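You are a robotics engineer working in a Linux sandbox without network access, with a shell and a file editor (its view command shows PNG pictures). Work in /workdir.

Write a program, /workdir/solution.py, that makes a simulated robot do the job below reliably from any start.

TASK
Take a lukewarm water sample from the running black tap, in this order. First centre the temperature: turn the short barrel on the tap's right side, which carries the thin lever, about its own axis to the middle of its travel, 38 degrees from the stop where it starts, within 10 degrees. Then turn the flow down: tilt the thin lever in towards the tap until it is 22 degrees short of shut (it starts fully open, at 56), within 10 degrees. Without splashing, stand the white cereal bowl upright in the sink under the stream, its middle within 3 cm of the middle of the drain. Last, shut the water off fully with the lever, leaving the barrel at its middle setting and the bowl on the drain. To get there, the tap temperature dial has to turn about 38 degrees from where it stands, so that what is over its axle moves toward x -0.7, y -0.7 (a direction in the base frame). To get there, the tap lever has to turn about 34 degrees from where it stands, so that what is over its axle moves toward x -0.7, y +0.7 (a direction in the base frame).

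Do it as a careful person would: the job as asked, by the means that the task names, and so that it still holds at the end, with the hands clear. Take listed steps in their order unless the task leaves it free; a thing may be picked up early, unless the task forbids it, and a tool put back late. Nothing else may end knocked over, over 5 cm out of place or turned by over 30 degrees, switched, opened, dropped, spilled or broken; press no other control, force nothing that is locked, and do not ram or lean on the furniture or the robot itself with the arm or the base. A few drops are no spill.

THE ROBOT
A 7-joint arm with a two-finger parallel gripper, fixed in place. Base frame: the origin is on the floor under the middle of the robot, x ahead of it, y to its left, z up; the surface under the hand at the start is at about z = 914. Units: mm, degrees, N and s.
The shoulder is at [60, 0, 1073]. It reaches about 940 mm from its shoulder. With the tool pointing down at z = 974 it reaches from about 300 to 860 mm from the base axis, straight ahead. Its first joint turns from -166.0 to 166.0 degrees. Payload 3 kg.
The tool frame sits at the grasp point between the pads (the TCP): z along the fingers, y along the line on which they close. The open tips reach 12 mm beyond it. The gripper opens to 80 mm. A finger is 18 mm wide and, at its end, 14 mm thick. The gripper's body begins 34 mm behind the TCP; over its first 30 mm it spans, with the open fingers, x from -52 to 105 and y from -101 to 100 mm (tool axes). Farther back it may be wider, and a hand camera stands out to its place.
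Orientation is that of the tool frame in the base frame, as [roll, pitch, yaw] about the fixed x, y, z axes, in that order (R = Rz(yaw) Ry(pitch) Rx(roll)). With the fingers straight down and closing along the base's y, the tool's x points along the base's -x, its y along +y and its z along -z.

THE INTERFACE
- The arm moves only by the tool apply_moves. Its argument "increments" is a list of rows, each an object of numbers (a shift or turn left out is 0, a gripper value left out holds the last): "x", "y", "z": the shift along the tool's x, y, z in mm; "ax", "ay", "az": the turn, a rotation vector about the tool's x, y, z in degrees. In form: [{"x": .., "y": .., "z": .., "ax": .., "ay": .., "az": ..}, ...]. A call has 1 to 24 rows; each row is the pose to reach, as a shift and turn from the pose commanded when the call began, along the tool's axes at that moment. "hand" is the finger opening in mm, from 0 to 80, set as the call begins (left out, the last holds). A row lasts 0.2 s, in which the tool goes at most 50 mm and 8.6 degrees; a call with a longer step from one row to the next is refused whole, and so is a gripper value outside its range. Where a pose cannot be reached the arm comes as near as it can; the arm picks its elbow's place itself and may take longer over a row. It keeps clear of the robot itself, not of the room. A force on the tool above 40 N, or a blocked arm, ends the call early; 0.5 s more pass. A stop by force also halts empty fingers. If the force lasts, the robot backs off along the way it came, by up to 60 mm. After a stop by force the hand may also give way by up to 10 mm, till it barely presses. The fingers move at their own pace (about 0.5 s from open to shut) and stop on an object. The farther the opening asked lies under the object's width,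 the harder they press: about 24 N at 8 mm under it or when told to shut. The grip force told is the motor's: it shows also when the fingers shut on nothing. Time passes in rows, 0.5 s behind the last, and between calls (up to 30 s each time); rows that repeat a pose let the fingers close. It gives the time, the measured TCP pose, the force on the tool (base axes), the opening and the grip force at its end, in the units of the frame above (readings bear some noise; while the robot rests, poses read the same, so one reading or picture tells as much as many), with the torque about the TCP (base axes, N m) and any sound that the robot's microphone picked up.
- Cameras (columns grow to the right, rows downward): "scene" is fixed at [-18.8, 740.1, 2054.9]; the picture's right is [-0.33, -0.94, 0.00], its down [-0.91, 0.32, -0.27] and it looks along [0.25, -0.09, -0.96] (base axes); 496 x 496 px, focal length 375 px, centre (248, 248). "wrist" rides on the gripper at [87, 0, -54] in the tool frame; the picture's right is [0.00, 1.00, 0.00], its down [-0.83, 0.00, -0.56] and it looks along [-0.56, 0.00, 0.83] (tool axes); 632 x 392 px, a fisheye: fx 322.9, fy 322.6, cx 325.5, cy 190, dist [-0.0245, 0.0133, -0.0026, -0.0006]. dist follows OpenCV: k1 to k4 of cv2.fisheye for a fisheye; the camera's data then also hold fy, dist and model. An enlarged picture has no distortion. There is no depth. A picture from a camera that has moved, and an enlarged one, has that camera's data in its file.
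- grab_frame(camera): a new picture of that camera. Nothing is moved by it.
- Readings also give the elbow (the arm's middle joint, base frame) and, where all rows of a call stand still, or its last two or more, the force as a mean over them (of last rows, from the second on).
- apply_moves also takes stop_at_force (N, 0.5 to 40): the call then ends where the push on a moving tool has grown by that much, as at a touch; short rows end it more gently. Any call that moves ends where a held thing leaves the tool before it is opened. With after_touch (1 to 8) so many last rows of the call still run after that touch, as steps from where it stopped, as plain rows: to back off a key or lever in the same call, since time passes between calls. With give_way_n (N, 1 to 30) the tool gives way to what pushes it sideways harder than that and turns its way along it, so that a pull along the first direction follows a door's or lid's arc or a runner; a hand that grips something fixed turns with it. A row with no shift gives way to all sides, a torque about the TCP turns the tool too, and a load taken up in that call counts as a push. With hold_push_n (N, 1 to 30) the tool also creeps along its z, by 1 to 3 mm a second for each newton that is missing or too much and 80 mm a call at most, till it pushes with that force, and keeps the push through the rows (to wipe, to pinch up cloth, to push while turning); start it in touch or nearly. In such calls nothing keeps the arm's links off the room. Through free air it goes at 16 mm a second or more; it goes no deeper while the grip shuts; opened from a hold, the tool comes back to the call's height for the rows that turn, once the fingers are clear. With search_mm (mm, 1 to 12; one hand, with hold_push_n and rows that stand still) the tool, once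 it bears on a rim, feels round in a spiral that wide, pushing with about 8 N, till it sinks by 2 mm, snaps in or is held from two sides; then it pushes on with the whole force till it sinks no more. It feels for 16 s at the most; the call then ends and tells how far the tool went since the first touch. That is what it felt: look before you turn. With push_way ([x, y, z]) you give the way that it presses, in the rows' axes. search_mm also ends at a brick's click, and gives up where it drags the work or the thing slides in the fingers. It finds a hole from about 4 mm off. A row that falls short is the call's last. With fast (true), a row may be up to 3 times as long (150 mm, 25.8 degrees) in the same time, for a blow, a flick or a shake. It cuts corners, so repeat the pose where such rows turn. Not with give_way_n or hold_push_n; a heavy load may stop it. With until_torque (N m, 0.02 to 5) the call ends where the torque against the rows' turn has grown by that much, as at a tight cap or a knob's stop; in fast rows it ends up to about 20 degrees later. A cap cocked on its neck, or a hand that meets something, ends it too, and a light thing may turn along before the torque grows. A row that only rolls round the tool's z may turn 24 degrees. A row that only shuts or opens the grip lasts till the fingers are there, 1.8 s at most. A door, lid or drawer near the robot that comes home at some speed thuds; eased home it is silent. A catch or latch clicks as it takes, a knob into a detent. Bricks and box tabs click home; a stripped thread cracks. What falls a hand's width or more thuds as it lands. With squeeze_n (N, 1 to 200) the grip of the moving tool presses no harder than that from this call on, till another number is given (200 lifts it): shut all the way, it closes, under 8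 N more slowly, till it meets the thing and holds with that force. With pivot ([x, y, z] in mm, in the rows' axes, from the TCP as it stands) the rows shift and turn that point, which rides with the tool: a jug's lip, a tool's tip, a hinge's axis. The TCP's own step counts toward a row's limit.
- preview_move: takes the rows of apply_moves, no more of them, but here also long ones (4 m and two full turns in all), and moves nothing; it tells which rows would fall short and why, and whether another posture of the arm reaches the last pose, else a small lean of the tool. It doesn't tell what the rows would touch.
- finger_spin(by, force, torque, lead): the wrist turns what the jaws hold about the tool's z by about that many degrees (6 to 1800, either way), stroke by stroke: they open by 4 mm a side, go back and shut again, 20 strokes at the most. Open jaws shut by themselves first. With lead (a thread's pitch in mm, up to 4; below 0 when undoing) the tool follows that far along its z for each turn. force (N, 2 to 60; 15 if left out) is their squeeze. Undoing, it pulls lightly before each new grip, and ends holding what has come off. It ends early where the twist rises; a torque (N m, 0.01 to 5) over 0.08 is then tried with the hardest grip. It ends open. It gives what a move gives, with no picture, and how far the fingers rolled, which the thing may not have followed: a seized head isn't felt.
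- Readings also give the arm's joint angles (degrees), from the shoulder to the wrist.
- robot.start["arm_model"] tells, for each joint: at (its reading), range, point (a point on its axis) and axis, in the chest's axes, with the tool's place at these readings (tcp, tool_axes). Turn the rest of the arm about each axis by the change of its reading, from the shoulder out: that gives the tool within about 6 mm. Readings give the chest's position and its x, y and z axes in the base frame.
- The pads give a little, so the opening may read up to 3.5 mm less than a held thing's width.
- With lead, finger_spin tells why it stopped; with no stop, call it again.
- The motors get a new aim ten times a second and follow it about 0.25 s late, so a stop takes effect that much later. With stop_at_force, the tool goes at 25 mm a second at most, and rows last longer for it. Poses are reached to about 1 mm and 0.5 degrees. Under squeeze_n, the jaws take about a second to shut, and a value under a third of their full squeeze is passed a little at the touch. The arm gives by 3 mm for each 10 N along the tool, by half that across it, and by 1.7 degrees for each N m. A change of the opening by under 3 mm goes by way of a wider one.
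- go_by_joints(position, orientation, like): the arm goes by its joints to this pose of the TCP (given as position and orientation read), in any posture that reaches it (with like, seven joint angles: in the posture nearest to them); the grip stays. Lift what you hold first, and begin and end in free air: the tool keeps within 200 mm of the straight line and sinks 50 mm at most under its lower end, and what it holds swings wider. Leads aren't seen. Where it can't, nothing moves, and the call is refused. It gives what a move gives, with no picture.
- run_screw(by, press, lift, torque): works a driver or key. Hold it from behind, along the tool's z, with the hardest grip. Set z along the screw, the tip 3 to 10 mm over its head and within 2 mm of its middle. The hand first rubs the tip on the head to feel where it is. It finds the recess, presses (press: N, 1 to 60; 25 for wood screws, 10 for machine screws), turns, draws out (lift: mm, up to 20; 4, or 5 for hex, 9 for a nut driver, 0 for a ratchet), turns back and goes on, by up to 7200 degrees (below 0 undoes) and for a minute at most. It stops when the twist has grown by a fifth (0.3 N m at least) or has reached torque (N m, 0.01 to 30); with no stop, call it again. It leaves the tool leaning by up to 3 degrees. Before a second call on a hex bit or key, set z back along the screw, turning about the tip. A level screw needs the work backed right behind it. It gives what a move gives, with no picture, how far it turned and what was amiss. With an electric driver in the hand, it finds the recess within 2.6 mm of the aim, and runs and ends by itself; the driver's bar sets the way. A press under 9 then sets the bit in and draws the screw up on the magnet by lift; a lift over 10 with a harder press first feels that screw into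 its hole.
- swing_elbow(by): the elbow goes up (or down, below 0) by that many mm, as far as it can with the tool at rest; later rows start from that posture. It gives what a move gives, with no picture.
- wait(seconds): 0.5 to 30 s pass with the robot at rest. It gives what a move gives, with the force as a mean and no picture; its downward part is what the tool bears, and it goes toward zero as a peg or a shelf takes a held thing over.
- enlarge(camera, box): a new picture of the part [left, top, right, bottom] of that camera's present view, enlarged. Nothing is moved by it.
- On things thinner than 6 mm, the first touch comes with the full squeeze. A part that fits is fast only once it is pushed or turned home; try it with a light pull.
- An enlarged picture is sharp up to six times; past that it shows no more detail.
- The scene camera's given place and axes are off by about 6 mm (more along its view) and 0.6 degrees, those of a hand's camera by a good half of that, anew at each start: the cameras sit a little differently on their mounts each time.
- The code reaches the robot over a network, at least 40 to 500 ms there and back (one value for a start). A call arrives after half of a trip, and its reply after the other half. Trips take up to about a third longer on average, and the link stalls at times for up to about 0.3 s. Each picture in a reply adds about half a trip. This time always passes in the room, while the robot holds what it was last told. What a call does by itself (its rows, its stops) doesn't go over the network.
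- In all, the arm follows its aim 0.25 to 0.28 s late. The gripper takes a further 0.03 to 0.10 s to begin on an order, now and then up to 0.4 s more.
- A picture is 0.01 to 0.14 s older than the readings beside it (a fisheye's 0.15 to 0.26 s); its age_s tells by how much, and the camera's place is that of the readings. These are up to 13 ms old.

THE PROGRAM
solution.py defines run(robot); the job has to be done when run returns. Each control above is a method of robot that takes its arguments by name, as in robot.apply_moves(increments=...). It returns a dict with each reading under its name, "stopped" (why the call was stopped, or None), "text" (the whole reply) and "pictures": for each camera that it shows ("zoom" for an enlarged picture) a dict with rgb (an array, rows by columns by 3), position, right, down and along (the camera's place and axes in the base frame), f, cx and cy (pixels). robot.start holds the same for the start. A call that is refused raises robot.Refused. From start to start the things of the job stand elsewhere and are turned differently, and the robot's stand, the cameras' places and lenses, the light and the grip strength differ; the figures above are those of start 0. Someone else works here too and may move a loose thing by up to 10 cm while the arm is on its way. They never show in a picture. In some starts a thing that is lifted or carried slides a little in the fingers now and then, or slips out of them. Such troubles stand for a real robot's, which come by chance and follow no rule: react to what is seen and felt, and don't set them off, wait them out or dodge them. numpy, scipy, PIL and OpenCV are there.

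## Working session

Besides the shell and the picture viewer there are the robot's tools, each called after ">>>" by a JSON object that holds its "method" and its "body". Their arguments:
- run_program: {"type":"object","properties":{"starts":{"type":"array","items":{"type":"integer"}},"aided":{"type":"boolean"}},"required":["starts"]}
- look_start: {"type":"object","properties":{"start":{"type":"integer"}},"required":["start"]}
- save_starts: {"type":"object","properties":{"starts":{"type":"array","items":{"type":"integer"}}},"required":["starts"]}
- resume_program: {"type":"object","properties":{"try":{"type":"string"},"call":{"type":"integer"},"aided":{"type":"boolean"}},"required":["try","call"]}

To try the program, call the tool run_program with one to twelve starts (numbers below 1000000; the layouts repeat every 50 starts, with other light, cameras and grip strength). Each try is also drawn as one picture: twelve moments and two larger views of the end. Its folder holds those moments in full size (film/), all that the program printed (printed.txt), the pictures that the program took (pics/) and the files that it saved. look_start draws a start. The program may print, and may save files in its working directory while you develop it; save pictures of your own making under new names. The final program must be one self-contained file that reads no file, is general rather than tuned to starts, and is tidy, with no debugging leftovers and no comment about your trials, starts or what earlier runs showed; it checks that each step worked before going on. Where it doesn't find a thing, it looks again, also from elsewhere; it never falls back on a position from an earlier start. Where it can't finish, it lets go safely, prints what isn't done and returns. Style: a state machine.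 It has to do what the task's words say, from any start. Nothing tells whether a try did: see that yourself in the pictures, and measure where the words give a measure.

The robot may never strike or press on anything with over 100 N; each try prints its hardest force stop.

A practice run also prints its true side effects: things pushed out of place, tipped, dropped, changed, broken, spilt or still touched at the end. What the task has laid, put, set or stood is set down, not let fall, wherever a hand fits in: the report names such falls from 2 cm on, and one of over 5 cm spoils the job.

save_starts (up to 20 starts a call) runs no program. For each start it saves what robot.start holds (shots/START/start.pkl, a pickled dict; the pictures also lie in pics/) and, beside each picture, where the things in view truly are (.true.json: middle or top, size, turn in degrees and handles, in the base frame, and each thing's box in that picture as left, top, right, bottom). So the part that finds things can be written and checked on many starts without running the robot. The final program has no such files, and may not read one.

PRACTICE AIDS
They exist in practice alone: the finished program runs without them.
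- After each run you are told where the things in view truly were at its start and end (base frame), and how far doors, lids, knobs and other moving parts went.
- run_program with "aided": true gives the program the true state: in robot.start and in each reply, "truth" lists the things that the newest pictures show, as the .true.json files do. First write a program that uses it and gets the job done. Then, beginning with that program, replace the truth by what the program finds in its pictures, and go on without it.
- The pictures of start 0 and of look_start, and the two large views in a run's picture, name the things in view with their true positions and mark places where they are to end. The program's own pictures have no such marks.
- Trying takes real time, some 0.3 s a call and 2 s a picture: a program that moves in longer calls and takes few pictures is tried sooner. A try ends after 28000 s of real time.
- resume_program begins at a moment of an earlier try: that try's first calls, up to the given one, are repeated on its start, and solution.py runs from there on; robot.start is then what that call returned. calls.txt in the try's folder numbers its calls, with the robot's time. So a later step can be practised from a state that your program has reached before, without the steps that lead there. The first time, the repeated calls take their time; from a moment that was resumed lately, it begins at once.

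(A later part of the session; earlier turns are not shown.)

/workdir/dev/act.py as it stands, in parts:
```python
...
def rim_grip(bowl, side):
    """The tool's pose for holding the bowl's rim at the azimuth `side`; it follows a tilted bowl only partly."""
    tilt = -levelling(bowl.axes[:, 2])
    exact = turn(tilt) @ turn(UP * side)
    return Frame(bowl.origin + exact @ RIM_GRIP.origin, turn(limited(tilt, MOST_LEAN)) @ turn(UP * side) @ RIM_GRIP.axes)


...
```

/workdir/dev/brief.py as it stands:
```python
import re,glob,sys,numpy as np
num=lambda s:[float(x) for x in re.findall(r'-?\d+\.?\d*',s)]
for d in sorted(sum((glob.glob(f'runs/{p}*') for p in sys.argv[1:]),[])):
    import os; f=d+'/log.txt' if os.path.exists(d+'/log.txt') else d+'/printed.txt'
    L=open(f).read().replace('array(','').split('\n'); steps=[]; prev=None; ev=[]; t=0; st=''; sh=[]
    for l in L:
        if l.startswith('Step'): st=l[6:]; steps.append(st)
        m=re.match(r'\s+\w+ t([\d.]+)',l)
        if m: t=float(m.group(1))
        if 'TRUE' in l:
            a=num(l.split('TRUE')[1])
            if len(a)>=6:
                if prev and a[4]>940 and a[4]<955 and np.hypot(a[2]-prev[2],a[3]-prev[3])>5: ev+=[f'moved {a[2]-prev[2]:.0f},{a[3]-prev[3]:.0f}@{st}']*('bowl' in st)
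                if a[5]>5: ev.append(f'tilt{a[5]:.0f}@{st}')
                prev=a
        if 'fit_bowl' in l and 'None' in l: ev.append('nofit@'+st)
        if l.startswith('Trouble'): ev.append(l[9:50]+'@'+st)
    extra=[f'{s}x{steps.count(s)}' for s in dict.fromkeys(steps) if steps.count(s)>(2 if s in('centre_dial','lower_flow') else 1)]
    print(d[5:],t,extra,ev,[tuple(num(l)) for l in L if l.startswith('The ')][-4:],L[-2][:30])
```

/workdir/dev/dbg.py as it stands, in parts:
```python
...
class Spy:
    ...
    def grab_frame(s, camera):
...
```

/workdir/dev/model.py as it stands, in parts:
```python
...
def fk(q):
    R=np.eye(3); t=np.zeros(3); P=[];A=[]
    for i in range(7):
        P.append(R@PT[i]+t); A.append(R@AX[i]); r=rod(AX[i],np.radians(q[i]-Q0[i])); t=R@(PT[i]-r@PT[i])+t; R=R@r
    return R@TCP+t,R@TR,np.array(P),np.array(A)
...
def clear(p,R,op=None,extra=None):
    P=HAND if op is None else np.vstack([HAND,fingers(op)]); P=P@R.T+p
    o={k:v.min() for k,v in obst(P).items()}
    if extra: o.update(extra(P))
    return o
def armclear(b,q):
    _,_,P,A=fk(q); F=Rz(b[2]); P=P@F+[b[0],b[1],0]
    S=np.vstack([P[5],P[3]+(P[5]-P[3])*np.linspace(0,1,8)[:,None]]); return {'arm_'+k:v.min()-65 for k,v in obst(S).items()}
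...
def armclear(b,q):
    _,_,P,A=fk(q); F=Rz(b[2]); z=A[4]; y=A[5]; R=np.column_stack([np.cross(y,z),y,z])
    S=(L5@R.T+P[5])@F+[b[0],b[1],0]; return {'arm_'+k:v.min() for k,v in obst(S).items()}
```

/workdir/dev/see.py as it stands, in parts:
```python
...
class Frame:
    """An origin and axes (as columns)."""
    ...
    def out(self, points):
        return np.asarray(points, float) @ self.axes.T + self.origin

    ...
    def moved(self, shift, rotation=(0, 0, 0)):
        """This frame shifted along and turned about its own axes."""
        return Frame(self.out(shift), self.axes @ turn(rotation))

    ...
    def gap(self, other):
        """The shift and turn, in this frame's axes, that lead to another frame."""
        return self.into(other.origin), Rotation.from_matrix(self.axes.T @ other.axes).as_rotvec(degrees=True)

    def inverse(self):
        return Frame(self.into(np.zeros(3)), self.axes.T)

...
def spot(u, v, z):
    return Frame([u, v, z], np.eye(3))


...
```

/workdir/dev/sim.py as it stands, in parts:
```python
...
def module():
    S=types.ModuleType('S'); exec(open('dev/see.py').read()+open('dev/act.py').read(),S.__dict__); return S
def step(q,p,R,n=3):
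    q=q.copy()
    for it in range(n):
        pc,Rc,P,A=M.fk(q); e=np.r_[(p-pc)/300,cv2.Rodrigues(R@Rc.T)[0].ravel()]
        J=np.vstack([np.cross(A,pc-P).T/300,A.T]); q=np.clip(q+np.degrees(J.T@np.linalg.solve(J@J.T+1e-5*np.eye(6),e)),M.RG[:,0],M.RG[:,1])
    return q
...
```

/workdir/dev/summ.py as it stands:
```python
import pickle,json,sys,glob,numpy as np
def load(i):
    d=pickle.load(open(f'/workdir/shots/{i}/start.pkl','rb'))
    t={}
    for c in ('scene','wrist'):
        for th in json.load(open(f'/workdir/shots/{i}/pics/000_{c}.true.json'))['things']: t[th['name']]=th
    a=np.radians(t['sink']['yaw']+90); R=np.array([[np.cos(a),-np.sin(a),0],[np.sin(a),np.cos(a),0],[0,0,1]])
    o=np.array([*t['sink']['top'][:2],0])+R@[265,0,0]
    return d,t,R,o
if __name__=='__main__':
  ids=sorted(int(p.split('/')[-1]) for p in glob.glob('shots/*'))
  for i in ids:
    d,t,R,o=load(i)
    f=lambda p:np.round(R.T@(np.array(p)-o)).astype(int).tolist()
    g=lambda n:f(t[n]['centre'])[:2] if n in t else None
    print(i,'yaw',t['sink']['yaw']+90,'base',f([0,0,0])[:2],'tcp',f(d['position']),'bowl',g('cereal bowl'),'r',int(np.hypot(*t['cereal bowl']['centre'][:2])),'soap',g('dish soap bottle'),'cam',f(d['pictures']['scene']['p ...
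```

```bash
cd /workdir; for s in 3 20; do echo == $s; sed -n '/Step: carry_bowl/,$p' runs/023_start$s/log.txt | cut -c1-230 | head -34; done
```

```text
== 3
Step: carry_bowl
    mv t104.6 24 {} [-353.8 -246.  1001. ] F [-0.3 -0.2 -2.8] T [ 8.8 23.1  0. ] op 9.8 q [34, -8, 4, 141, -26, 48, -12]  
    FAULT: dropping at [-281.8 -249.   952.9]
    mv t106.3 4 {'hand': 30} [-353.9 -245.4 1000.9] F [-0.2 -0.1 -0.2] T [-3. -3. -2.] op 29.8 q [35, -8, 4, 141, -26, 48, -12]  ['thud']
    mv t108.0 4 {'hand': 0} [-353.9 -245.4 1001. ] F [ 0.5  0.3 -1.1] T [ 3. -1.  0.] op 0.1 q [35, -8, 4, 141, -26, 48, -12]  
Trouble: the held thing left the tool
    mv t109.6 3 {'hand': 36} [-353.9 -245.4 1001. ] F [-0.3  0.2  0.2] T [ 3. -3.  1.] op 35.9 q [35, -8, 4, 141, -26, 48, -12]  
    mv t110.7 2 {} [-366.7 -234.6 1048.9] F [-0.2 -0.1 -0.6] T [-1. -2. -1.] op 35.9 q [36, -13, 5, 138, -23, 56, -14]  
Step: find_bowl
    pic 17 scene TRUE [21.0, 38.0] (array([-301.2, -301. ,  730. ]), 0) True
       fit_bowl (None, [0.41, 0.41, 0.41, 0.36])
       fit_bowl (None, [0.66, 0.66, 0.52, 0.37, 0.57, 0.53, 0.52, 0.59, 0.67, 0.58])
    mv t115.2 9 {} [-299.5 -250.8 1150.4] F [-0.   0.8  0. ] T [ 4. -2. -3.] op 35.9 q [33, -22, -4, 139, -6, 35, 10]  
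    mv t118.0 10 {'hand': 80} [-299.9 -480.7 1230.5] F [-0.7 -0.   0.4] T [ 0. -1.  1.] op 79.9 q [16, -24, -10, 121, -6, 79, 28]  
    pic 18 wrist TRUE [21.0, 38.0] (array([-301.2, -301. ,  730. ]), 0) True
       fit_bowl (None, [0.57, 0.5, 0.67, 0.37])
       fit_bowl (None, [0.37, 0.37, 0.14, 0.23, 0.34, 0.36, 0.38, 0.27, 0.3, 0.27])
    mv t122.1 9 {} [-299.8 -251.  1150.8] F [-0.1 -0.1 -0.5] T [2. 0. 2.] op 79.9 q [32, -22, -2, 139, -6, 35, 10]  
    mv t125.7 14 {'hand': 80} [-300.3 -721.3 1230.6] F [-0.9  0.2  1.2] T [ 2.  4. -4.] op 79.9 q [12, -17, -34, 111, -9, 81, -9]  
    pic 19 wrist TRUE [21.0, 38.0] (array([-301.2, -301. ,  730. ]), 0) True
       fit_bowl (None, [0.53, 0.54, 0.58, 0.44])
       fit_bowl ((array([-294.8, -291.6,  728.8]), 'foot', array([-299.9, -295.6,  695.4]), 'lean', array([8.6, 6.7])), [0.56, 0.44, 0.54, 0.63, 0.51, 0.56, 0.5, 0.53, 0.51, 0.51])
Step: reach_bowl
    mv t130.8 13 {} [-299.3 -250.5 1150.1] F [-0.3  0.5  0.5] T [2. 2. 2.] op 79.9 q [33, -22, -3, 139, -7, 35, 10]  
    mv t134.7 16 {'hand': 40} [-363.  -270.8  881.3] F [0.1 0.6 0.1] T [-0.  1. -3.] op 39.8 q [35, 4, -1, 147, -38, 32, 2]  
    pic 20 wrist TRUE [21.0, 38.0] (array([-301.2, -301. ,  730. ]), 0) True
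       fit_bowl ((array([-299.5, -301.2,  731. ]), 'foot', array([-299.6, -302.3,  697. ]), 'lean', array([0.2, 1.8])), [0.24, 0.28, 0.16, 0.77, 0.13, 0.06, 0.15, 0.27, 0.27, 0.25])
Step: pick_bowl
    mv t137.0 5 {'hand': 40} [-362.5 -269.1  872.5] F [ 2.7  0.2 -1.2] T [ -6.  -6. -19.] op 39.8 q [35, 6, -1, 146, -39, 31, 3] stopped in row 2: the force on the tool passed its limit at 40 N (the readings are from after the sto
Trouble: stopped in row 2: the force on the tool passed its limit at 40 N (the readings are from after the stop); the commanded pose is now the measured one
    mv t138.3 3 {'hand': 39.8} [-362.6 -269.1  873.2] F [ 1.  -0.3  0.3] T [-0.  3. -3.] op 39.8 q [35, 5, -1, 146, -40, 31, 3]  
    mv t139.3 2 {} [-363.5 -267.6  878.2] F [ 1.1  1.2 -0.2] T [-0.1 12.  -6. ] op 39.8 q [35, 4, 0, 147, -38, 32, 2] stopped in row 2: the force on the tool passed its limit at 40 N (the readings are from after the stop); the com
Trouble: stopped in row 2: the force on the tool passed its limit at 40 N (the readings are from after the stop); the commanded pose is now the measured one
Step: find_bowl
== 20
Step: carry_bowl
    mv t106.1 15 {} [-357.2 -255.2 1000.6] F [-0.8  0.1 -3.6] T [ 6.9 21.  -5. ] op 11.6 q [27, -13, 20, 144, -21, 47, -15]  
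    FAULT: dropping at [-295.5 -285.   950.2]
    mv t108.0 4 {'hand': 30} [-357.2 -255.3 1000.6] F [ 0.  -0.4  1.1] T [ 2. -2.  1.] op 29.7 q [27, -13, 20, 145, -21, 47, -15]  ['thud']
    mv t109.9 4 {'hand': 0} [-357.1 -255.3 1000.6] F [ 0.  -0.2 -0.3] T [-2. -2.  3.] op 0.2 q [27, -13, 20, 144, -21, 47, -15]  
Trouble: the held thing left the tool
    mv t111.5 3 {'hand': 36} [-357.1 -255.3 1000.6] F [ 0.7  0.3 -0.3] T [ 0.  0. -3.] op 35.7 q [27, -13, 20, 144, -21, 47, -15]  
    mv t112.8 2 {} [-368.8 -246.3 1048.3] F [-0.4  0.1 -0.6] T [-2.  1.  1.] op 35.7 q [29, -17, 20, 141, -17, 55, -18]  
Step: find_bowl
    pic 15 scene TRUE [22.4, 38.9] (array([-258.1, -261.8,  729.3]), 0) True
       fit_bowl (None, [0.46, 0.46, 0.34, 0.51])
       fit_bowl ((array([-254.3, -248.8,  727.5]), 'foot', array([-250.2, -250. ,  693.8]), 'lean', array([-6.9,  2.1])), [0.93])
Step: reach_bowl
    mv t116.8 10 {'hand': 40} [-317.7 -234.2  880.5] F [-1.3  0.3 -0.5] T [ 3. -3. -2.] op 40.0 q [25, 10, 18, 138, -41, 36, 2]  
    pic 16 wrist TRUE [22.4, 38.9] (array([-258.1, -261.8,  729.3]), 0) True
       fit_bowl ((array([-257.3, -261.7,  728.9]), 'foot', array([-258.4, -261.3,  694.9]), 'lean', array([ 1.8, -0.7])), [0.84])
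Step: pick_bowl
    mv t119.3 5 {'hand': 40} [-334.4 -232.2  799.7] F [0.4 0.2 0.7] T [-1. -4.  2.] op 40.0 q [28, 22, 14, 137, -52, 30, 14]  
    pic 17 wrist TRUE [22.4, 38.9] (array([-258.1, -261.8,  729.3]), 0) True
       fit_bowl ((array([-256.3, -263.3,  728.7]), 'foot', array([-256.5, -262.5,  694.7]), 'lean', array([ 0.4, -1.4])), [0.85])
    mv t121.2 2 {} [-333.3 -240.6  785.5] F [0.9 0.7 0.3] T [-2. -0.  0.] op 40.0 q [29, 23, 12, 137, -57, 27, 18]  
    mv t123.4 5 {'stop_at_force': 8} [-326.3 -245.4  763.3] F [ 0.4 -0.6  0.5] T [-5.  1. -2.] op 40.0 q [30, 27, 9, 135, -61, 25, 21] stopped in row 4: the arm was blocked; the commanded pose is now the measured one 
Trouble: stopped in row 4: the arm was blocked; the commanded pose is now the measured one
    mv t124.8 3 {'hand': 40.0} [-326.3 -245.4  763.6] F [0.7 0.2 0.8] T [-4. -1.  0.] op 40.0 q [30, 27, 9, 135, -61, 25, 21]  
    mv t126.0 2 {} [-337.9 -235.9  811.2] F [0.1 0.8 0. ] T [-1.  1.  1.] op 40.0 q [28, 19, 14, 139, -52, 29, 15]  
Step: find_bowl
    mv t130.2 16 {} [-303.1 -249.3 1150.6] F [0.2 0.4 0.1] T [ 2.  0. -1.] op 40.0 q [23, -26, 15, 142, 1, 35, 13]  
    mv t133.0 10 {'hand': 80} [-296.5 -480.5 1229.8] F [-0.1  0.3 -0.9] T [ 3.  0. -3.] op 79.9 q [6, -31, 4, 127, 0, 80, 30]  
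    pic 18 wrist TRUE [22.4, 38.9] (array([-258.1, -261.8,  729.3]), 0) True
       fit_bowl (None, [0.36, 0.36, 0.7, 0.26])
       fit_bowl (None, [0.17, 0.17, 0.45, 0.24, 0.16, 0.1, 0.15, 0.1, 0.16, 0.22])
    mv t137.5 9 {} [-303.6 -250.6 1148.9] F [0.3 0.1 0.6] T [-3. -2. -4.] op 79.9 q [22, -26, 16, 142, 1, 36, 12]  
    mv t141.2 14 {'hand': 80} [-299.6 -721.4 1227.7] F [-0.1 -0.4 -0.2] T [-3. -2. -3.] op 79.9 q [-1, -26, -18, 121, -8, 82, -6]  
    pic 19 wrist TRUE [22.4, 38.9] (array([-258.1, -261.8,  729.3]), 0) True
```

View /workdir/runs/023_start20/film.png

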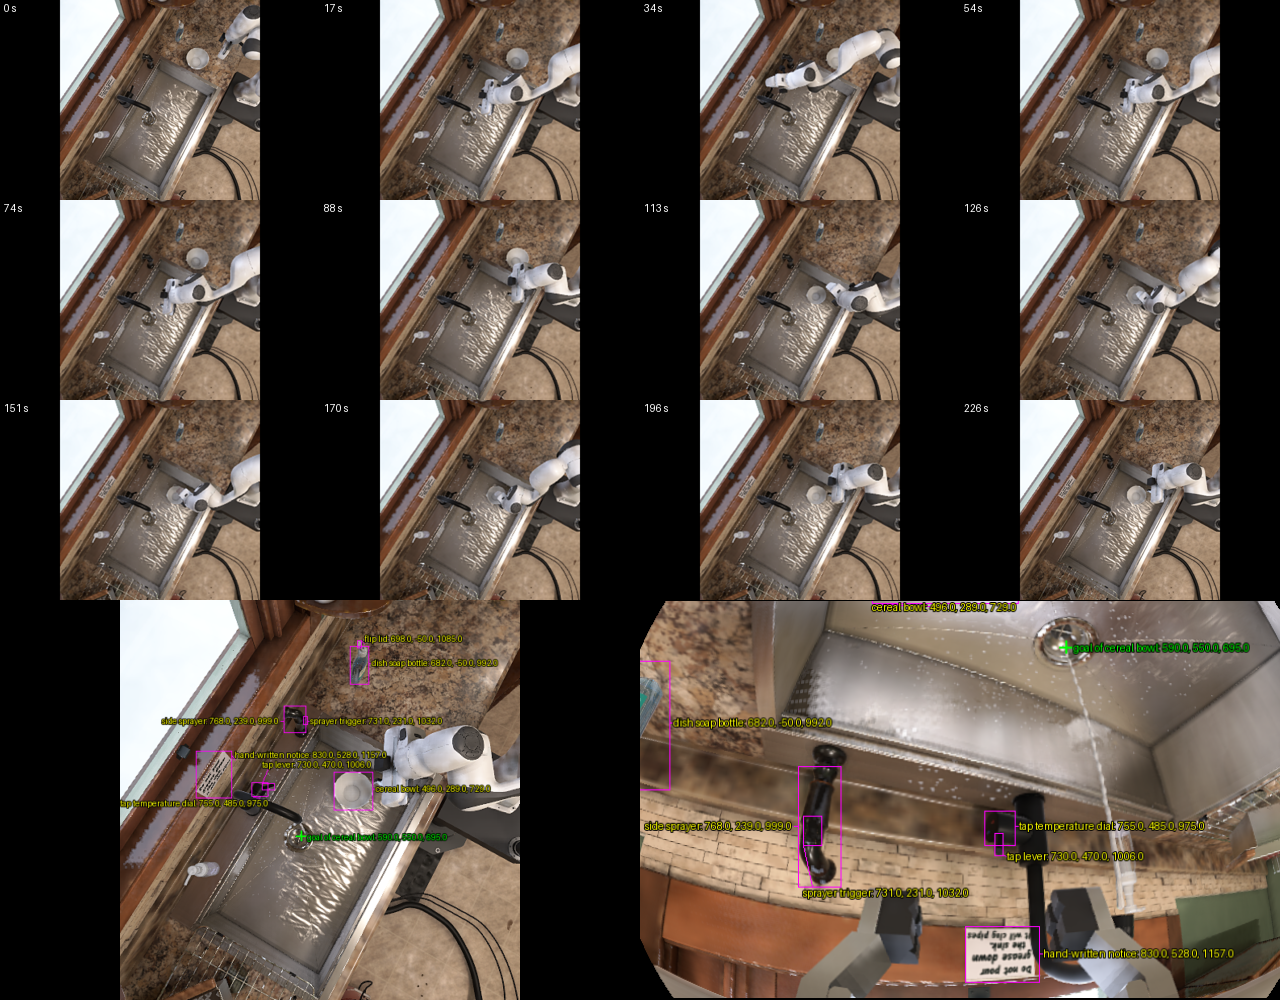

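```bash
cd /workdir; cat runs/023_start33/calls.txt | sed -n 36,56p | cut -c1-200
cat > solution.py <<'EOF'
def run(robot):
    print(robot.start["text"][:900])
    r = robot.grab_frame(camera="wrist"); print([x for x in r.get("truth", []) if "bowl" in x["name"]])
    for k in range(3):
        r = robot.wait(seconds=1); print(r["time"], r["opening"], r["grasp_force"], r["contact_force"], r["wrist_torque"])
    r = robot.grab_frame(camera="wrist"); print([x for x in r.get("truth", []) if "bowl" in x["name"]])
EOF
```

```text
36 84.4 s apply_moves
37 84.5 s grab_frame
38 86.7 s apply_moves
39 86.8 s grab_frame
40 88.1 s apply_moves
41 90.4 s apply_moves
42 92.0 s apply_moves
43 93.9 s apply_moves
44 95.4 s apply_moves
45 96.5 s apply_moves
46 96.7 s grab_frame
47 98.9 s apply_moves
48 99.1 s grab_frame
49 101.2 s apply_moves
50 101.3 s grab_frame
51 102.4 s apply_moves
52 104.7 s apply_moves
53 106.4 s apply_moves
54 108.1 s apply_moves
55 109.7 s apply_moves
56 111.4 s apply_moves
```

>>> {"method": "resume_program", "body": {"try": "023_start33", "call": 43, "aided": true}}

```text
start 33: the program ran to its end; ended at 99 s after 5 calls; force stops 0; side effects: bowl is still touched; picture: runs/024_start33/film.png
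truly, at the start (base frame, mm): tap temperature dial middle [948.0, -191.0, 975.0], turned to 0.0 degrees (shut 0.0, open 75.0); tap lever middle [926.0, -212.0, 1003.0], turned to 56.0 degrees (shut 0.0, open 56.0); cereal bowl middle [364.0, -511.0, 948.0], turned -38.0 degrees; sink top [806.0, 42.0, 695.0], turned -135.0 degrees
truly, at the end (base frame, mm): tap temperature dial middle [948.0, -191.0, 975.0], turned to 38.8 degrees (shut 0.0, open 75.0); tap lever middle [918.0, -185.0, 1006.0], turned to 24.7 degrees (shut 0.0, open 56.0); cereal bowl middle [364.0, -509.0, 956.0], turned -37.0 degrees; sink top [806.0, 42.0, 695.0], turned -135.0 degrees; dish soap bottle middle [592.0, -443.0, 992.0], turned -135.0 degrees; enamel mug middle [247.0, -813.0, 954.0], turned -175.0 degrees
truly, parts that move: tap temperature dial turns from 0 (shut) to 75 (open) degrees: 0 at the start, 0 to 39.5 on the way, 38.8 at the end; tap lever turns from 0 (shut) to 56 (open) degrees: 56 at the start, 24.7 to 56 on the way, 24.7 at the end; flip lid turns from 0 (shut) to 125 (open) degrees: 112 at the start, 112 to 112 on the way, 112 at the end; sprayer trigger slides from 0 (shut) to 5 (open) mm: -0 at the start, -0 to -0 on the way, -0 at the end; soap pump slides from 0 (shut) to 14 (open) mm: -0 at the start, -0 to -0 on the way, -0 at the end; sash window slides from 0 (shut) to 380 (open) mm: -0 at the start, -0 to -0 on the way, -0 at the end; dishwasher power button slides from 0 (shut) to 3 (open) mm: -0 at the start, -0 to -0 on the way, -0 at the end
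time: 93.9
position: [313.0, -460.6, 996.7]
orientation: [-162.3, -7.5, -137.6]
contact_force: [-0.8, -0.2, -3.2]
mean force: [0.0, -0.21, -3.29]
wrist_torque: [0.16, 0.21, -0.01]
opening: 3.8
grasp_force: 38.4
joint angles: [-23.1, -5.7, -38.7, 142.3, -15.2, 23.9, -92.8]
elbow: [69.1, -58.9, 1394.4]
joints allow a turn about the tool's z of: [210.0, -150.0]
chest position: [-0.0, -0.1, 1073.0]
chest axes: [[1.0, 0.0, -0.0001], [0.0, 1.0, 0.0001], [0.0001, -0.0001, 1.0]]
[{'name': 'cereal bowl', 'centre': [364.0, -509.0, 956.0], 'size': [150.0, 148.0, 68.0], 'yaw': -37.0, 'tilt': 4, 'foot_top_z': [916.0, 995.0]}]
95.8 3.8 37.4 [-0.8, 0.4, -4.4] [0.14, 0.17, 0.0]
97.5 3.8 38.3 [0.5, -0.8, -4.1] [0.16, 0.14, -0.01]
99.1 3.8 37.4 [-0.4, -0.7, -3.3] [0.16, 0.2, 0.01]
[{'name': 'cereal bowl', 'centre': [364.0, -509.0, 956.0], 'size': [150.0, 148.0, 68.0], 'yaw': -37.0, 'tilt': 4, 'foot_top_z': [918.0, 995.0]}]
```

```bash
cd /workdir; cat dev/model.py dev/sim.py; grep -n "tilt" <(python3 dev/brief.py 017 018 019 020 021 022) | cut -c1-200
```

```text
import sys; sys.path.insert(0,'/workdir/dev')
from lib import *; from summ import load
AM=load(0)[0]['arm_model']; CH=np.array([0,0,1073.])
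Q0=np.array(AM['at']); PT=np.array(AM['point'])+CH; AX=np.array([unit(a) for a in AM['axis']]); TCP=np.array(AM['tcp'])+CH; TR=Rot.from_matrix(np.array(AM['tool_axes']).T).as_matrix(); RG=np.array(AM['range'])
def rod(a,t):
    K=np.array([[0,-a[2],a[1]],[a[2],0,-a[0]],[-a[1],a[0],0]]); return np.eye(3)+np.sin(t)*K+(1-np.cos(t))*K@K
def fk(q):
    R=np.eye(3); t=np.zeros(3); P=[];A=[]
    for i in range(7):
        P.append(R@PT[i]+t); A.append(R@AX[i]); r=rod(AX[i],np.radians(q[i]-Q0[i])); t=R@(PT[i]-r@PT[i])+t; R=R@r
    return R@TCP+t,R@TR,np.array(P),np.array(A)
def ik(p,R,q=None,n=40):
    if q is None:
        az=np.degrees(np.arctan2(p[1],p[0]-60)); q=np.array([az,15,0,90,0,70,0.])
        _,R0,_,_=fk(q); 
        M=R0.T@R; q[6]=np.clip(np.degrees(np.arctan2(M[1,0]-M[0,1],M[0,0]+M[1,1])),-200,119)
        if q[6]>=119: q[6]=110
    q=q.copy()
    for it in range(n):
        p0,R0,P,A=fk(q); e=np.r_[(p-p0)/300,cv2.Rodrigues(R@R0.T)[0].ravel()]
        J=np.vstack([np.cross(A,p0-P).T/300,A.T]); Ji=J.T@np.linalg.inv(J@J.T+1e-3*np.eye(6))
        g=np.zeros(7); g[2]=-np.radians(q[2])*.3; g[4]=-np.radians(q[4])*.1
        dq=Ji@e+(np.eye(7)-Ji@J)@g*(it<n-6); dq*=min(1,.3/abs(dq).max()); q=np.clip(q+np.degrees(dq),RG[:,0],RG[:,1])
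    return q,np.linalg.norm(e)*300
def box(lo,hi,s=8):
    g=np.meshgrid(*[np.linspace(a,b,max(2,int((b-a)/s)+1)) for a,b in zip(lo,hi)],indexing='ij'); P=np.stack(g,-1).reshape(-1,3)
    return P[(np.isclose(P,lo)|np.isclose(P,hi)).any(1)]
def tube(r,z0,z1,c=(0,0)):
    a,z=np.meshgrid(np.linspace(0,6.283,24),np.linspace(z0,z1,int(abs(z1-z0)/12)+2)); return np.column_stack([c[0]+r*np.cos(a).ravel(),c[1]+r*np.sin(a).ravel(),z.ravel()])
HAND=np.vstack([box((-19,-101,-50),(19,101,-35)),box((-22,-101,-100),(22,101,-50)),box((-31,-45,-100),(31,45,-55)),box((-52,-22,-88),(-28,22,-46)),box((70,-15,-84),(105,15,-48)),box((28,-6,-100),(75,6,-72)),tube(46,-100,-290),tube(25,-105,-145,(45,45)),tube(25,-105,-145,(45,-45))])
def fingers(op): 
    f=np.vstack([box((-9,op/2,-10),(9,op/2+14,12),5),box((-10,op/2+8,-34),(10,op/2+27,-14),6)]); return np.vstack([f,f*[1,-1,1]])
def seg(P,a,b,r):
    a=np.array(a,float);e=np.array(b,float)-a; t=np.clip((P-a)@e/(e@e),0,1); return np.linalg.norm(P-a-t[:,None]*e,axis=1)-r
def cyl(P,a,b,r):
    a=np.array(a,float);b=np.array(b,float); L=np.linalg.norm(b-a); e=(b-a)/L; q=P-(a+b)/2; h=q@e
    x=np.linalg.norm(q-h[...,None]*e,axis=-1)-r; y=np.abs(h)-L/2
    return np.minimum(np.maximum(x,y),0)+np.hypot(np.maximum(x,0),np.maximum(y,0))
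def sbox(P,lo,hi):
    d=np.maximum(np.array(lo)-P,P-np.array(hi)); return np.linalg.norm(np.maximum(d,0),axis=1)+np.minimum(d.max(1),0)
NECK=[(0,-4.5,1000),(0,-4.5,1135),(-9,-6,1161),(-36,-10,1180),(-75,-15,1188),(-114,-21,1185),(-145,-25,1173),(-164,-28,1158),(-172,-29,1130)]
def obst(P):
    return dict(wall=np.minimum(72-P[:,0],sbox(P,(55,-2000,0),(99,2000,1020))),sill=sbox(P,(40,-2000,1185),(99,2000,2000)),
      counter=np.min([sbox(P,(-40,-2000,0),(99,2000,918)),sbox(P,(-540,-2000,0),(99,-375,918)),sbox(P,(-540,-2000,0),(-470,2000,918)),sbox(P,(-540,375,0),(99,2000,918)),sbox(P,(-540,-999,0),(99,999,695))],0),
      body=cyl(P,(0,-4.5,914),(0,-4.5,1019),23),neck=np.min([seg(P,a,b,12.5) for a,b in zip(NECK,NECK[1:])],0),
      stream=seg(P,(-176,-29,1125),(-178,-27,695),4),sprayer=sbox(P,(-30,-345,914),(45,-280,1083)),shelf=sbox(P,(-145,-2000,1300),(99,-465,2000)))
def lever(al,be):
    B=Rot.from_rotvec([0,-be,0],degrees=True).as_matrix(); L=B@Rot.from_rotvec([al,0,0],degrees=True).as_matrix()
    return np.array([0,-67,975])+B@[0,0,9],L
BASES=[(-855,-450,45),(-805,-500,-45),(-705,-650,0),(-755,-650,-45),(-755,-650,-90),(-855,-250,45),(-805,-600,-45),(-755,-550,0),(-855,-450,-45),(-855,-351,45),(-755,-650,0)]
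def tobase(b,p,R):
    F=Rz(b[2]); return F@(p-[b[0],b[1],0]),F@R
def clear(p,R,op=None,extra=None):
    P=HAND if op is None else np.vstack([HAND,fingers(op)]); P=P@R.T+p
    o={k:v.min() for k,v in obst(P).items()}
    if extra: o.update(extra(P))
    return o
def armclear(b,q):
    _,_,P,A=fk(q); F=Rz(b[2]); P=P@F+[b[0],b[1],0]
    S=np.vstack([P[5],P[3]+(P[5]-P[3])*np.linspace(0,1,8)[:,None]]); return {'arm_'+k:v.min()-65 for k,v in obst(S).items()}
def dirv(az,el): az,el=np.radians([az,el]); return np.array([np.cos(az)*np.cos(el),np.sin(az)*np.cos(el),-np.sin(el)])
def _l5():
    sw=lambda P:P[:,[0,2,1]]
    return np.vstack([sw(tube(50,30,110)),sw(tube(35,110,128)),sw(tube(47,-50,30)),box((-32,55,-200),(32,112,0),14),box((-45,10,-230),(45,90,-170),14),tube(56,-200,-330)])
L5=_l5()
def armclear(b,q):
    _,_,P,A=fk(q); F=Rz(b[2]); z=A[4]; y=A[5]; R=np.column_stack([np.cross(y,z),y,z])
    S=(L5@R.T+P[5])@F+[b[0],b[1],0]; return {'arm_'+k:v.min() for k,v in obst(S).items()}
"""Runs the real state machine on a kinematic stand-in with perfect perception; reports clearances."""
import sys; sys.path.insert(0,'dev'); sys.path.insert(0,'.')
import model as M, numpy as np, types, cv2, builtins
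from summ import load
from scipy.spatial.transform import Rotation
np.set_printoptions(precision=0,suppress=True,linewidth=200)
def module():
    S=types.ModuleType('S'); exec(open('dev/see.py').read()+open('dev/act.py').read(),S.__dict__); return S
def step(q,p,R,n=3):
    q=q.copy()
    for it in range(n):
        pc,Rc,P,A=M.fk(q); e=np.r_[(p-pc)/300,cv2.Rodrigues(R@Rc.T)[0].ravel()]
        J=np.vstack([np.cross(A,pc-P).T/300,A.T]); q=np.clip(q+np.degrees(J.T@np.linalg.solve(J@J.T+1e-5*np.eye(6),e)),M.RG[:,0],M.RG[:,1])
    return q
class Fake:
    class Refused(Exception): pass
    def __init__(s,S,i,bowl=None):
        s.S=S; d,t,F,o=load(i); s.start=d; s.sink=S.Frame(o,F); s.b=[*s.sink.into([0,0,0])[:2],t['sink']['yaw']+90]
        s.q=np.array(d['joint angles']); s.op=80; s.log=[]; s.state=''; s.t=0; s.lever=np.array([56.,0]); s.swings=[]
        s.bowl=bowl or S.spot(*s.sink.into(t['cereal bowl']['centre'])[:2],914); s.held=None
    def pose(s): return s.S.Frame(*M.fk(s.q)[:2])
    def note(s):
        f=s.sink.inverse()@s.pose(); c={**M.clear(f.origin,f.axes,s.op),**M.armclear(s.b,s.q)}
        s.log.append((s.state,s.q.copy(),c,f.origin))
    def reply(s,stop=None):
        f=s.pose()
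        if s.held: s.bowl=s.sink.inverse()@f@s.held
        return {'position':f.origin,'orientation':Rotation.from_matrix(f.axes).as_euler('xyz',degrees=True),'opening':s.op,'joint angles':s.q,'stopped':stop,'contact_force':[0,0,0]}
    def apply_moves(s,increments,hand=None,stop_at_force=None,**k):
        f0=s.pose(); tool=s.sink.inverse()@f0; s.t+=.7
        if hand is not None:
            s.op=max(hand,11)
            s.held=tool.inverse()@s.bowl if hand==0 and 'bowl' in s.state else None
        for r in increments:
            g=f0.moved([r[a] for a in 'xyz'],[r['a'+a] for a in 'xyz']); f=s.pose(); sh,ro=f.gap(g); s.t+=.2
            for k in (.5,1): m=f.moved(sh*k,ro*k); s.q=step(s.q,m.origin,m.axes,2)
            s.note()
            if stop_at_force and s.held and (s.sink.inverse()@s.pose()@s.held).origin[2]<687: return s.reply('as much as was asked')
            if stop_at_force and s.state=='shut_off' and s.op<12 and s.sink.into(s.pose().origin)[1]>-65: return s.reply('as much as was asked')
        return s.reply()
    def swing_elbow(s,by):
        f=s.pose(); q0=s.q.copy(); s.t+=1.5
        for it in range(150):
            pc,Rc,P,A=M.fk(s.q); J=np.vstack([np.cross(A,pc-P).T/300,A.T]); n=np.linalg.svd(J)[2][-1]
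            g=np.cross(A[:3],P[3]-P[:3])[:,2]@n[:3]
            if abs(g)<3: break
            s.q=step(s.q+n*np.sign(g)*min(2,abs(g)/5),f.origin,f.axes,2)
            if it%5==0: s.note()
        s.swings.append(('up',int(q0[2]),int(s.q[2]),int(s.q[1]))); return s.reply()
    def go_by_joints(s,position,orientation,like):
        q0=s.q.copy(); like=np.array(like); dev=0; s.t+=1.5
        for k in (.25,.5,.75,1): s.q=q0+(like-q0)*k; s.note(); dev=max(dev,np.linalg.norm(s.pose().origin-position))
        s.swings.append((s.state,int(q0[4]),int(like[4]),int(abs(like-q0).max()),int(dev)))
        return s.reply()
def run(i,S=None,bowl=None,hook=None):
    S=S or module(); r=Fake(S,i,bowl); out=[]
    def pr(*a):
        if a[0]=='Step:': r.state=a[1]
        else: out.append(' '.join(map(str,a)))
        if hook: hook(r,a)
    S.print=pr; S.Job.look=lambda *a:None
    S.find_sink=lambda v:(1,r.sink); S.fit_mount=lambda v:np.zeros(6); S.snap_to_tap=lambda *a:(r.sink,1); S.fit_tap=lambda *a:(r.sink,np.zeros(6),1)
    S.fit_lever=lambda *a:(r.lever,1); S.find_drain=lambda *a:(S.DRAIN,1); S.fit_bowl=lambda *a:r.bowl
    S.Job.search=lambda j,v,us,vs,foot: r.bowl if abs(r.bowl.origin[2]-foot)<40 else None
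    j=S.Job(r); wl=j.work_lever
    def work(tilt,dial,**k): x=wl(tilt,dial,**k); r.lever=np.array([22 if 5<tilt<40 else max(tilt,0),dial]); return x
    j.work_lever=work; j.run(); r.out=out; return r
def report(i,r,lim=25):
    bad={}
    for st,q,c,p in r.log:
        for k,v in c.items():
            if (st,k) not in (('set_bowl','stream'),('check_bowl','stream')) and v<(lim if k.startswith('arm') else 12) and v<bad.get((st,k),99): bad[st,k]=int(v)
    Q=np.array([x[1] for x in r.log])
    print(i,[int(x) for x in r.b],'t',int(r.t),'min',Q.min(0),'max',Q.max(0),[o for o in r.out if 'Trouble' in o or 'Not' in o],{a[:9]+':'+b:v for (a,b),v in bad.items()}, 'swings',[(x[0][:5],*x[1:]) for x in r.swings])
if __name__=='__main__':
    for i in [int(a) for a in sys.argv[1:]] or (27,7,0,6,10,33,1,3,31,4,5,11,14,8,19,2,18):
        r=run(i); report(i,r)
        if len(sys.argv)>1:
            print(r.swings); last=None
            for k,(st,q,c,p) in enumerate(r.log):
                if k%12==0: m=min((x for x in c if x.startswith('arm')),key=c.get); print('  ',st,p,q,m,int(c[m]))
8:018_start18 178.1 ['lower_flowx3', 'shut_offx2'] ['tilt8@carry_bowl'] [(23.6, 37.7), (2.0, 3.0), (4.8, 42.3), (1.2, 37.8)] Done.
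```

```bash
cd /workdir; sed -i 's/def work(tilt,dial,\*\*k): x=wl(tilt,dial,\*\*k); r.lever=np.array(\[22 if 5<tilt<40 else max(tilt,0),dial\]); return x/def work(tilt,**k): x=wl(tilt,**k); r.lever=np.array([22 if 5<tilt<40 else max(tilt,0),38]); return x/' dev/sim.py
cat > dev/t23.py <<'EOF'
import sys; sys.path.insert(0,'dev')
import sim, model as M, numpy as np
from multiprocessing import Pool
def follow(r,S,q,f0,poses):
    for f in poses:
        sh,ro=f0.gap(f); n=int(max(np.linalg.norm(sh)/30,np.linalg.norm(ro)/6))+1
        for k in range(1,n+1):
            m=r.sink@f0.moved(sh*k/n,ro*k/n); q=sim.step(q,m.origin,m.axes,2)
        f0=f
    return q
def one(i):
    S=sim.module(); r=sim.run(i,S)
    q0=[x for x in r.log if x[0]=='carry_bowl']; q0=min(q0,key=lambda x:np.linalg.norm(x[3]-[-357,-255,1000]))[1]
    f0=r.sink.inverse()@S.Frame(*M.fk(q0)[:2]); out={}
    for u in (-340,-300,-260,-220,-180):
      for v in (-310,-260,-190,-110,-20,60):
        for side in range(0,181,15):
            g=S.rim_grip(S.spot(u,v,695),side); h=S.rim_grip(S.spot(-260,v if v>-200 else -200,900),side)
            q=follow(r,S,q0,f0,[h,S.rim_grip(S.spot(u,v,800),side),g])
            f=r.sink.inverse()@S.Frame(*M.fk(q)[:2]); c={**M.clear(f.origin,f.axes),**M.armclear(r.b,q)}
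            c.pop('stream');c.pop('arm_stream')
            k=min(c,key=c.get); out[u,v,side]=(c[k] if np.linalg.norm(f.origin-g.origin)<3 and np.linalg.norm(f.gap(g)[1])<2 else -99,k)
    return i,r.b,out
if __name__=='__main__':
    import pickle
    with Pool() as p: R=p.map(one,range(36))
    pickle.dump(R,open('/tmp/t23.pkl','wb'))
    print('side',list(range(0,181,15)))
    for u in (-340,-300,-260,-220,-180):
      for v in (-310,-260,-190,-110,-20,60):
        A=np.array([[o[u,v,s][0] for s in range(0,181,15)] for _,_,o in R])
        print(u,v,(A>5).sum(0),'any',(A.max(1)>5).sum())
EOF
nproc; time OMP_NUM_THREADS=1 python3 dev/t23.py
```

```text
2
side [0, 15, 30, 45, 60, 75, 90, 105, 120, 135, 150, 165, 180]
-340 -310 [ 0 13 36 36 36 36 30  0  0  0  0  0  0] any 36
-340 -260 [36 36 36 36 36 36 35  0  0  0  0  0  0] any 36
-340 -190 [36 36 36 36 36 36 36  0  0  0  0  0  0] any 36
-340 -110 [36 36 32 31 27 27 32  0  0  0  0  0  0] any 36
-340 -20 [21 20 13  5  9 12 13  0  0  0  0  0  0] any 26
-340 60 [3 7 1 2 2 5 4 0 0 0 0 0 0] any 9
-300 -310 [ 0 13 36 36 36 36 36 24  0  0  0  0  0] any 36
-300 -260 [35 36 36 36 36 36 36 28  0  0  0  0  0] any 36
-300 -190 [36 36 36 36 36 36 36 34  0  0  0  0  0] any 36
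-300 -110 [36 36 33 30 26 26 36 33  0  0  0  0  0] any 36
-300 -20 [20 15  9 11 11 15 11 18  0  0  0  0  0] any 21
-300 60 [1 3 1 1 1 1 1 4 0 0 0 0 0] any 5
-260 -310 [ 0 13 36 36 36 36 36 36 31  0  0  0  0] any 36
-260 -260 [35 36 36 36 36 36 36 36 34  0  0  0  0] any 36
-260 -190 [36 36 36 36 36 36 36 36 36  0  0  0  0] any 36
-260 -110 [36 36 29 26 20 22 32 33 36  0  0  0  0] any 36
-260 -20 [16 14  2  1  1  4  6 15 18  0  0  0  0] any 18
-260 60 [1 1 1 1 1 1 1 1 6 0 0 0 0] any 6
-220 -310 [ 0  0  0 36 36 36 36 36 36 36 11  0  0] any 36
-220 -260 [ 0  0  0 36 36 36 36 36 36 36 11  4  0] any 36
-220 -190 [ 0  0  0 33 35 36 36 36 36 36 12  4  0] any 36
-220 -110 [ 0  0  0 12 14 16 16 29 34 36  9  1  0] any 36
-220 -20 [ 0  0  0  1  1  1  1  6 15 18  1  0  0] any 18
-220 60 [0 0 0 0 0 0 1 1 1 6 0 0 0] any 6
-180 -310 [ 0  0  0  0 36 36 36 36 36 36 36  0  0] any 36
-180 -260 [ 0  0  0  0 36 36 36 36 36 36 36 36 29] any 36
-180 -190 [ 0  0  0  0 26 26 32 36 36 36 36 36 35] any 36
-180 -110 [ 0  0  0  0  0  2 14 16 32 36 36 36 36] any 36
-180 -20 [ 0  0  0  0  0  0  1  1  6 16 23 33 33] any 35
-180 60 [ 0  0  0  0  0  0  0  1  1  3  7 15 15] any 16
real	3m34.958s
user	6m30.467s
sys	0m0.289s
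```

```bash
cd /workdir; cat > dev/t24.py <<'EOF'
import sys; sys.path.insert(0,'dev')
import sim, numpy as np
for i in [int(a) for a in sys.argv[1:]]:
    r=sim.run(i); print(i,[int(x) for x in r.b])
    for st in ('find_drain','carry_bowl','set_bowl','check_bowl'):
        print('  ',st,[int(c['stream']) for s,q,c,p in r.log if s==st][-28:])
EOF
python3 dev/t24.py 0 3 20 33; ls runs/021_start66/film runs/022_start*/ | head -40
```

```text
0 [-854, -449, 45]
   find_drain [67, 74, 75, 80, 83, 84, 89, 96, 91, 84, 66, 51, 40, 39, 39, 39, 39]
   carry_bowl [455, 432, 409, 386, 363, 341, 318, 296, 275, 254, 233, 213, 213, 213, 198, 182, 167, 148, 129, 110, 92, 76, 64, 56, 55, 60, 60, 60]
   set_bowl [42, 24, 7, 0, 7, 7, 6, 6, 6, 6, 6, 6, 6, 6, 6, 6, 6, 6, 6, 6, 10, 13]
   check_bowl [10, 20, 35, 35, 35]
3 [-805, -500, 0]
   find_drain [68, 75, 77, 83, 86, 87, 92, 101, 91, 85, 67, 52, 42, 41, 39, 39, 39]
   carry_bowl [425, 406, 387, 368, 350, 332, 313, 295, 274, 254, 235, 218, 218, 218, 202, 187, 167, 148, 130, 111, 92, 77, 65, 57, 58, 61, 61, 61]
   set_bowl [62, 63, 62, 61, 43, 25, 7, 1, 7, 7, 7, 7, 7, 7, 7, 7, 7, 7, 7, 7, 7, 7, 7, 10, 14]
   check_bowl [11, 20, 35, 35, 35]
20 [-755, -550, 0]
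   find_drain [68, 76, 79, 84, 88, 89, 93, 99, 98, 90, 85, 68, 53, 43, 41, 38, 38, 38]
   carry_bowl [367, 360, 355, 340, 326, 311, 297, 281, 262, 245, 228, 228, 228, 208, 188, 169, 150, 130, 111, 92, 80, 69, 61, 58, 59, 60, 60, 60]
   set_bowl [42, 23, 5, 2, 5, 5, 5, 5, 5, 5, 5, 5, 5, 5, 5, 5, 5, 5, 5, 5, 8, 12]
   check_bowl [10, 19, 34, 34, 34]
33 [-805, -599, -45]
   find_drain [69, 76, 79, 85, 88, 89, 95, 101, 91, 85, 68, 53, 43, 41, 39, 39, 39]
   carry_bowl [443, 424, 404, 384, 364, 344, 323, 302, 281, 262, 243, 224, 224, 224, 208, 188, 169, 150, 131, 112, 93, 78, 66, 58, 59, 61, 61, 61]
   set_bowl [62, 62, 62, 61, 43, 25, 6, 1, 5, 5, 5, 5, 5, 5, 5, 5, 5, 5, 5, 5, 5, 5, 5, 8, 12]
   check_bowl [10, 20, 34, 34, 34]
runs/022_start104/:
calls.txt
film
film.png
log.txt
pics
printed.txt
solution.py
w01.pkl
w02.pkl
w03.pkl
w04.pkl
w05.pkl
w06.pkl
w07.pkl
w08.pkl
w09.pkl
w10.pkl

runs/022_start108/:
calls.txt
film
film.png
log.txt
pics
printed.txt
solution.py
w01.pkl
w02.pkl
w03.pkl
w04.pkl
w05.pkl
w06.pkl
w07.pkl
w08.pkl
w09.pkl
w10.pkl

runs/022_start125/:
calls.txtls: cannot access 'runs/021_start66/film': No such file or directory
```

```bash
cd /workdir; cat > dev/t25.py <<'EOF'
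import pickle,numpy as np
from collections import Counter
R=pickle.load(open('/tmp/t23.pkl','rb'))
for key in [(-260,-20,120),(-260,-20,105),(-260,-20,135),(-220,-20,135),(-220,-20,150),(-220,-20,165),(-180,-20,165),(-300,-20,105),(-260,-110,120),(-260,-110,135)]:
    print(key,Counter(o[key][1] if o[key][0]>-99 else 'ik' for _,_,o in R if o[key][0]<=5), np.percentile([o[key][0] for _,_,o in R],[0,25,50,75,100]).round())
print(sorted(set((int(round(b[0])),int(round(b[1]))) for _,b,_ in R)))
EOF
python3 dev/t25.py
```

```text
(-260, -20, 120) Counter({'ik': 18}) [-99. -99. -47.  12.  17.]
(-260, -20, 105) Counter({'ik': 21}) [-99. -99. -99.  41.  44.]
(-260, -20, 135) Counter({'arm_counter': 25, 'ik': 11}) [-99. -99. -11.  -9.  -4.]
(-220, -20, 135) Counter({'ik': 18}) [-99. -99. -44.  18.  24.]
(-220, -20, 150) Counter({'arm_counter': 32, 'ik': 3}) [-99.  -4.  -2.   2.   8.]
(-220, -20, 165) Counter({'arm_counter': 36}) [-19. -12. -10.  -6.   0.]
(-180, -20, 165) Counter({'arm_counter': 3}) [-2. 13. 17. 21. 28.]
(-300, -20, 105) Counter({'ik': 18}) [-99. -99. -46.  11.  15.]
(-260, -110, 120) Counter() [ 7. 10. 12. 15. 21.]
(-260, -110, 135) Counter({'arm_counter': 36}) [-13. -10.  -8.  -7.  -0.]
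[(-855, -450), (-855, -351), (-855, -250), (-805, -600), (-805, -500), (-755, -650), (-755, -600), (-755, -550), (-705, -650)]
```

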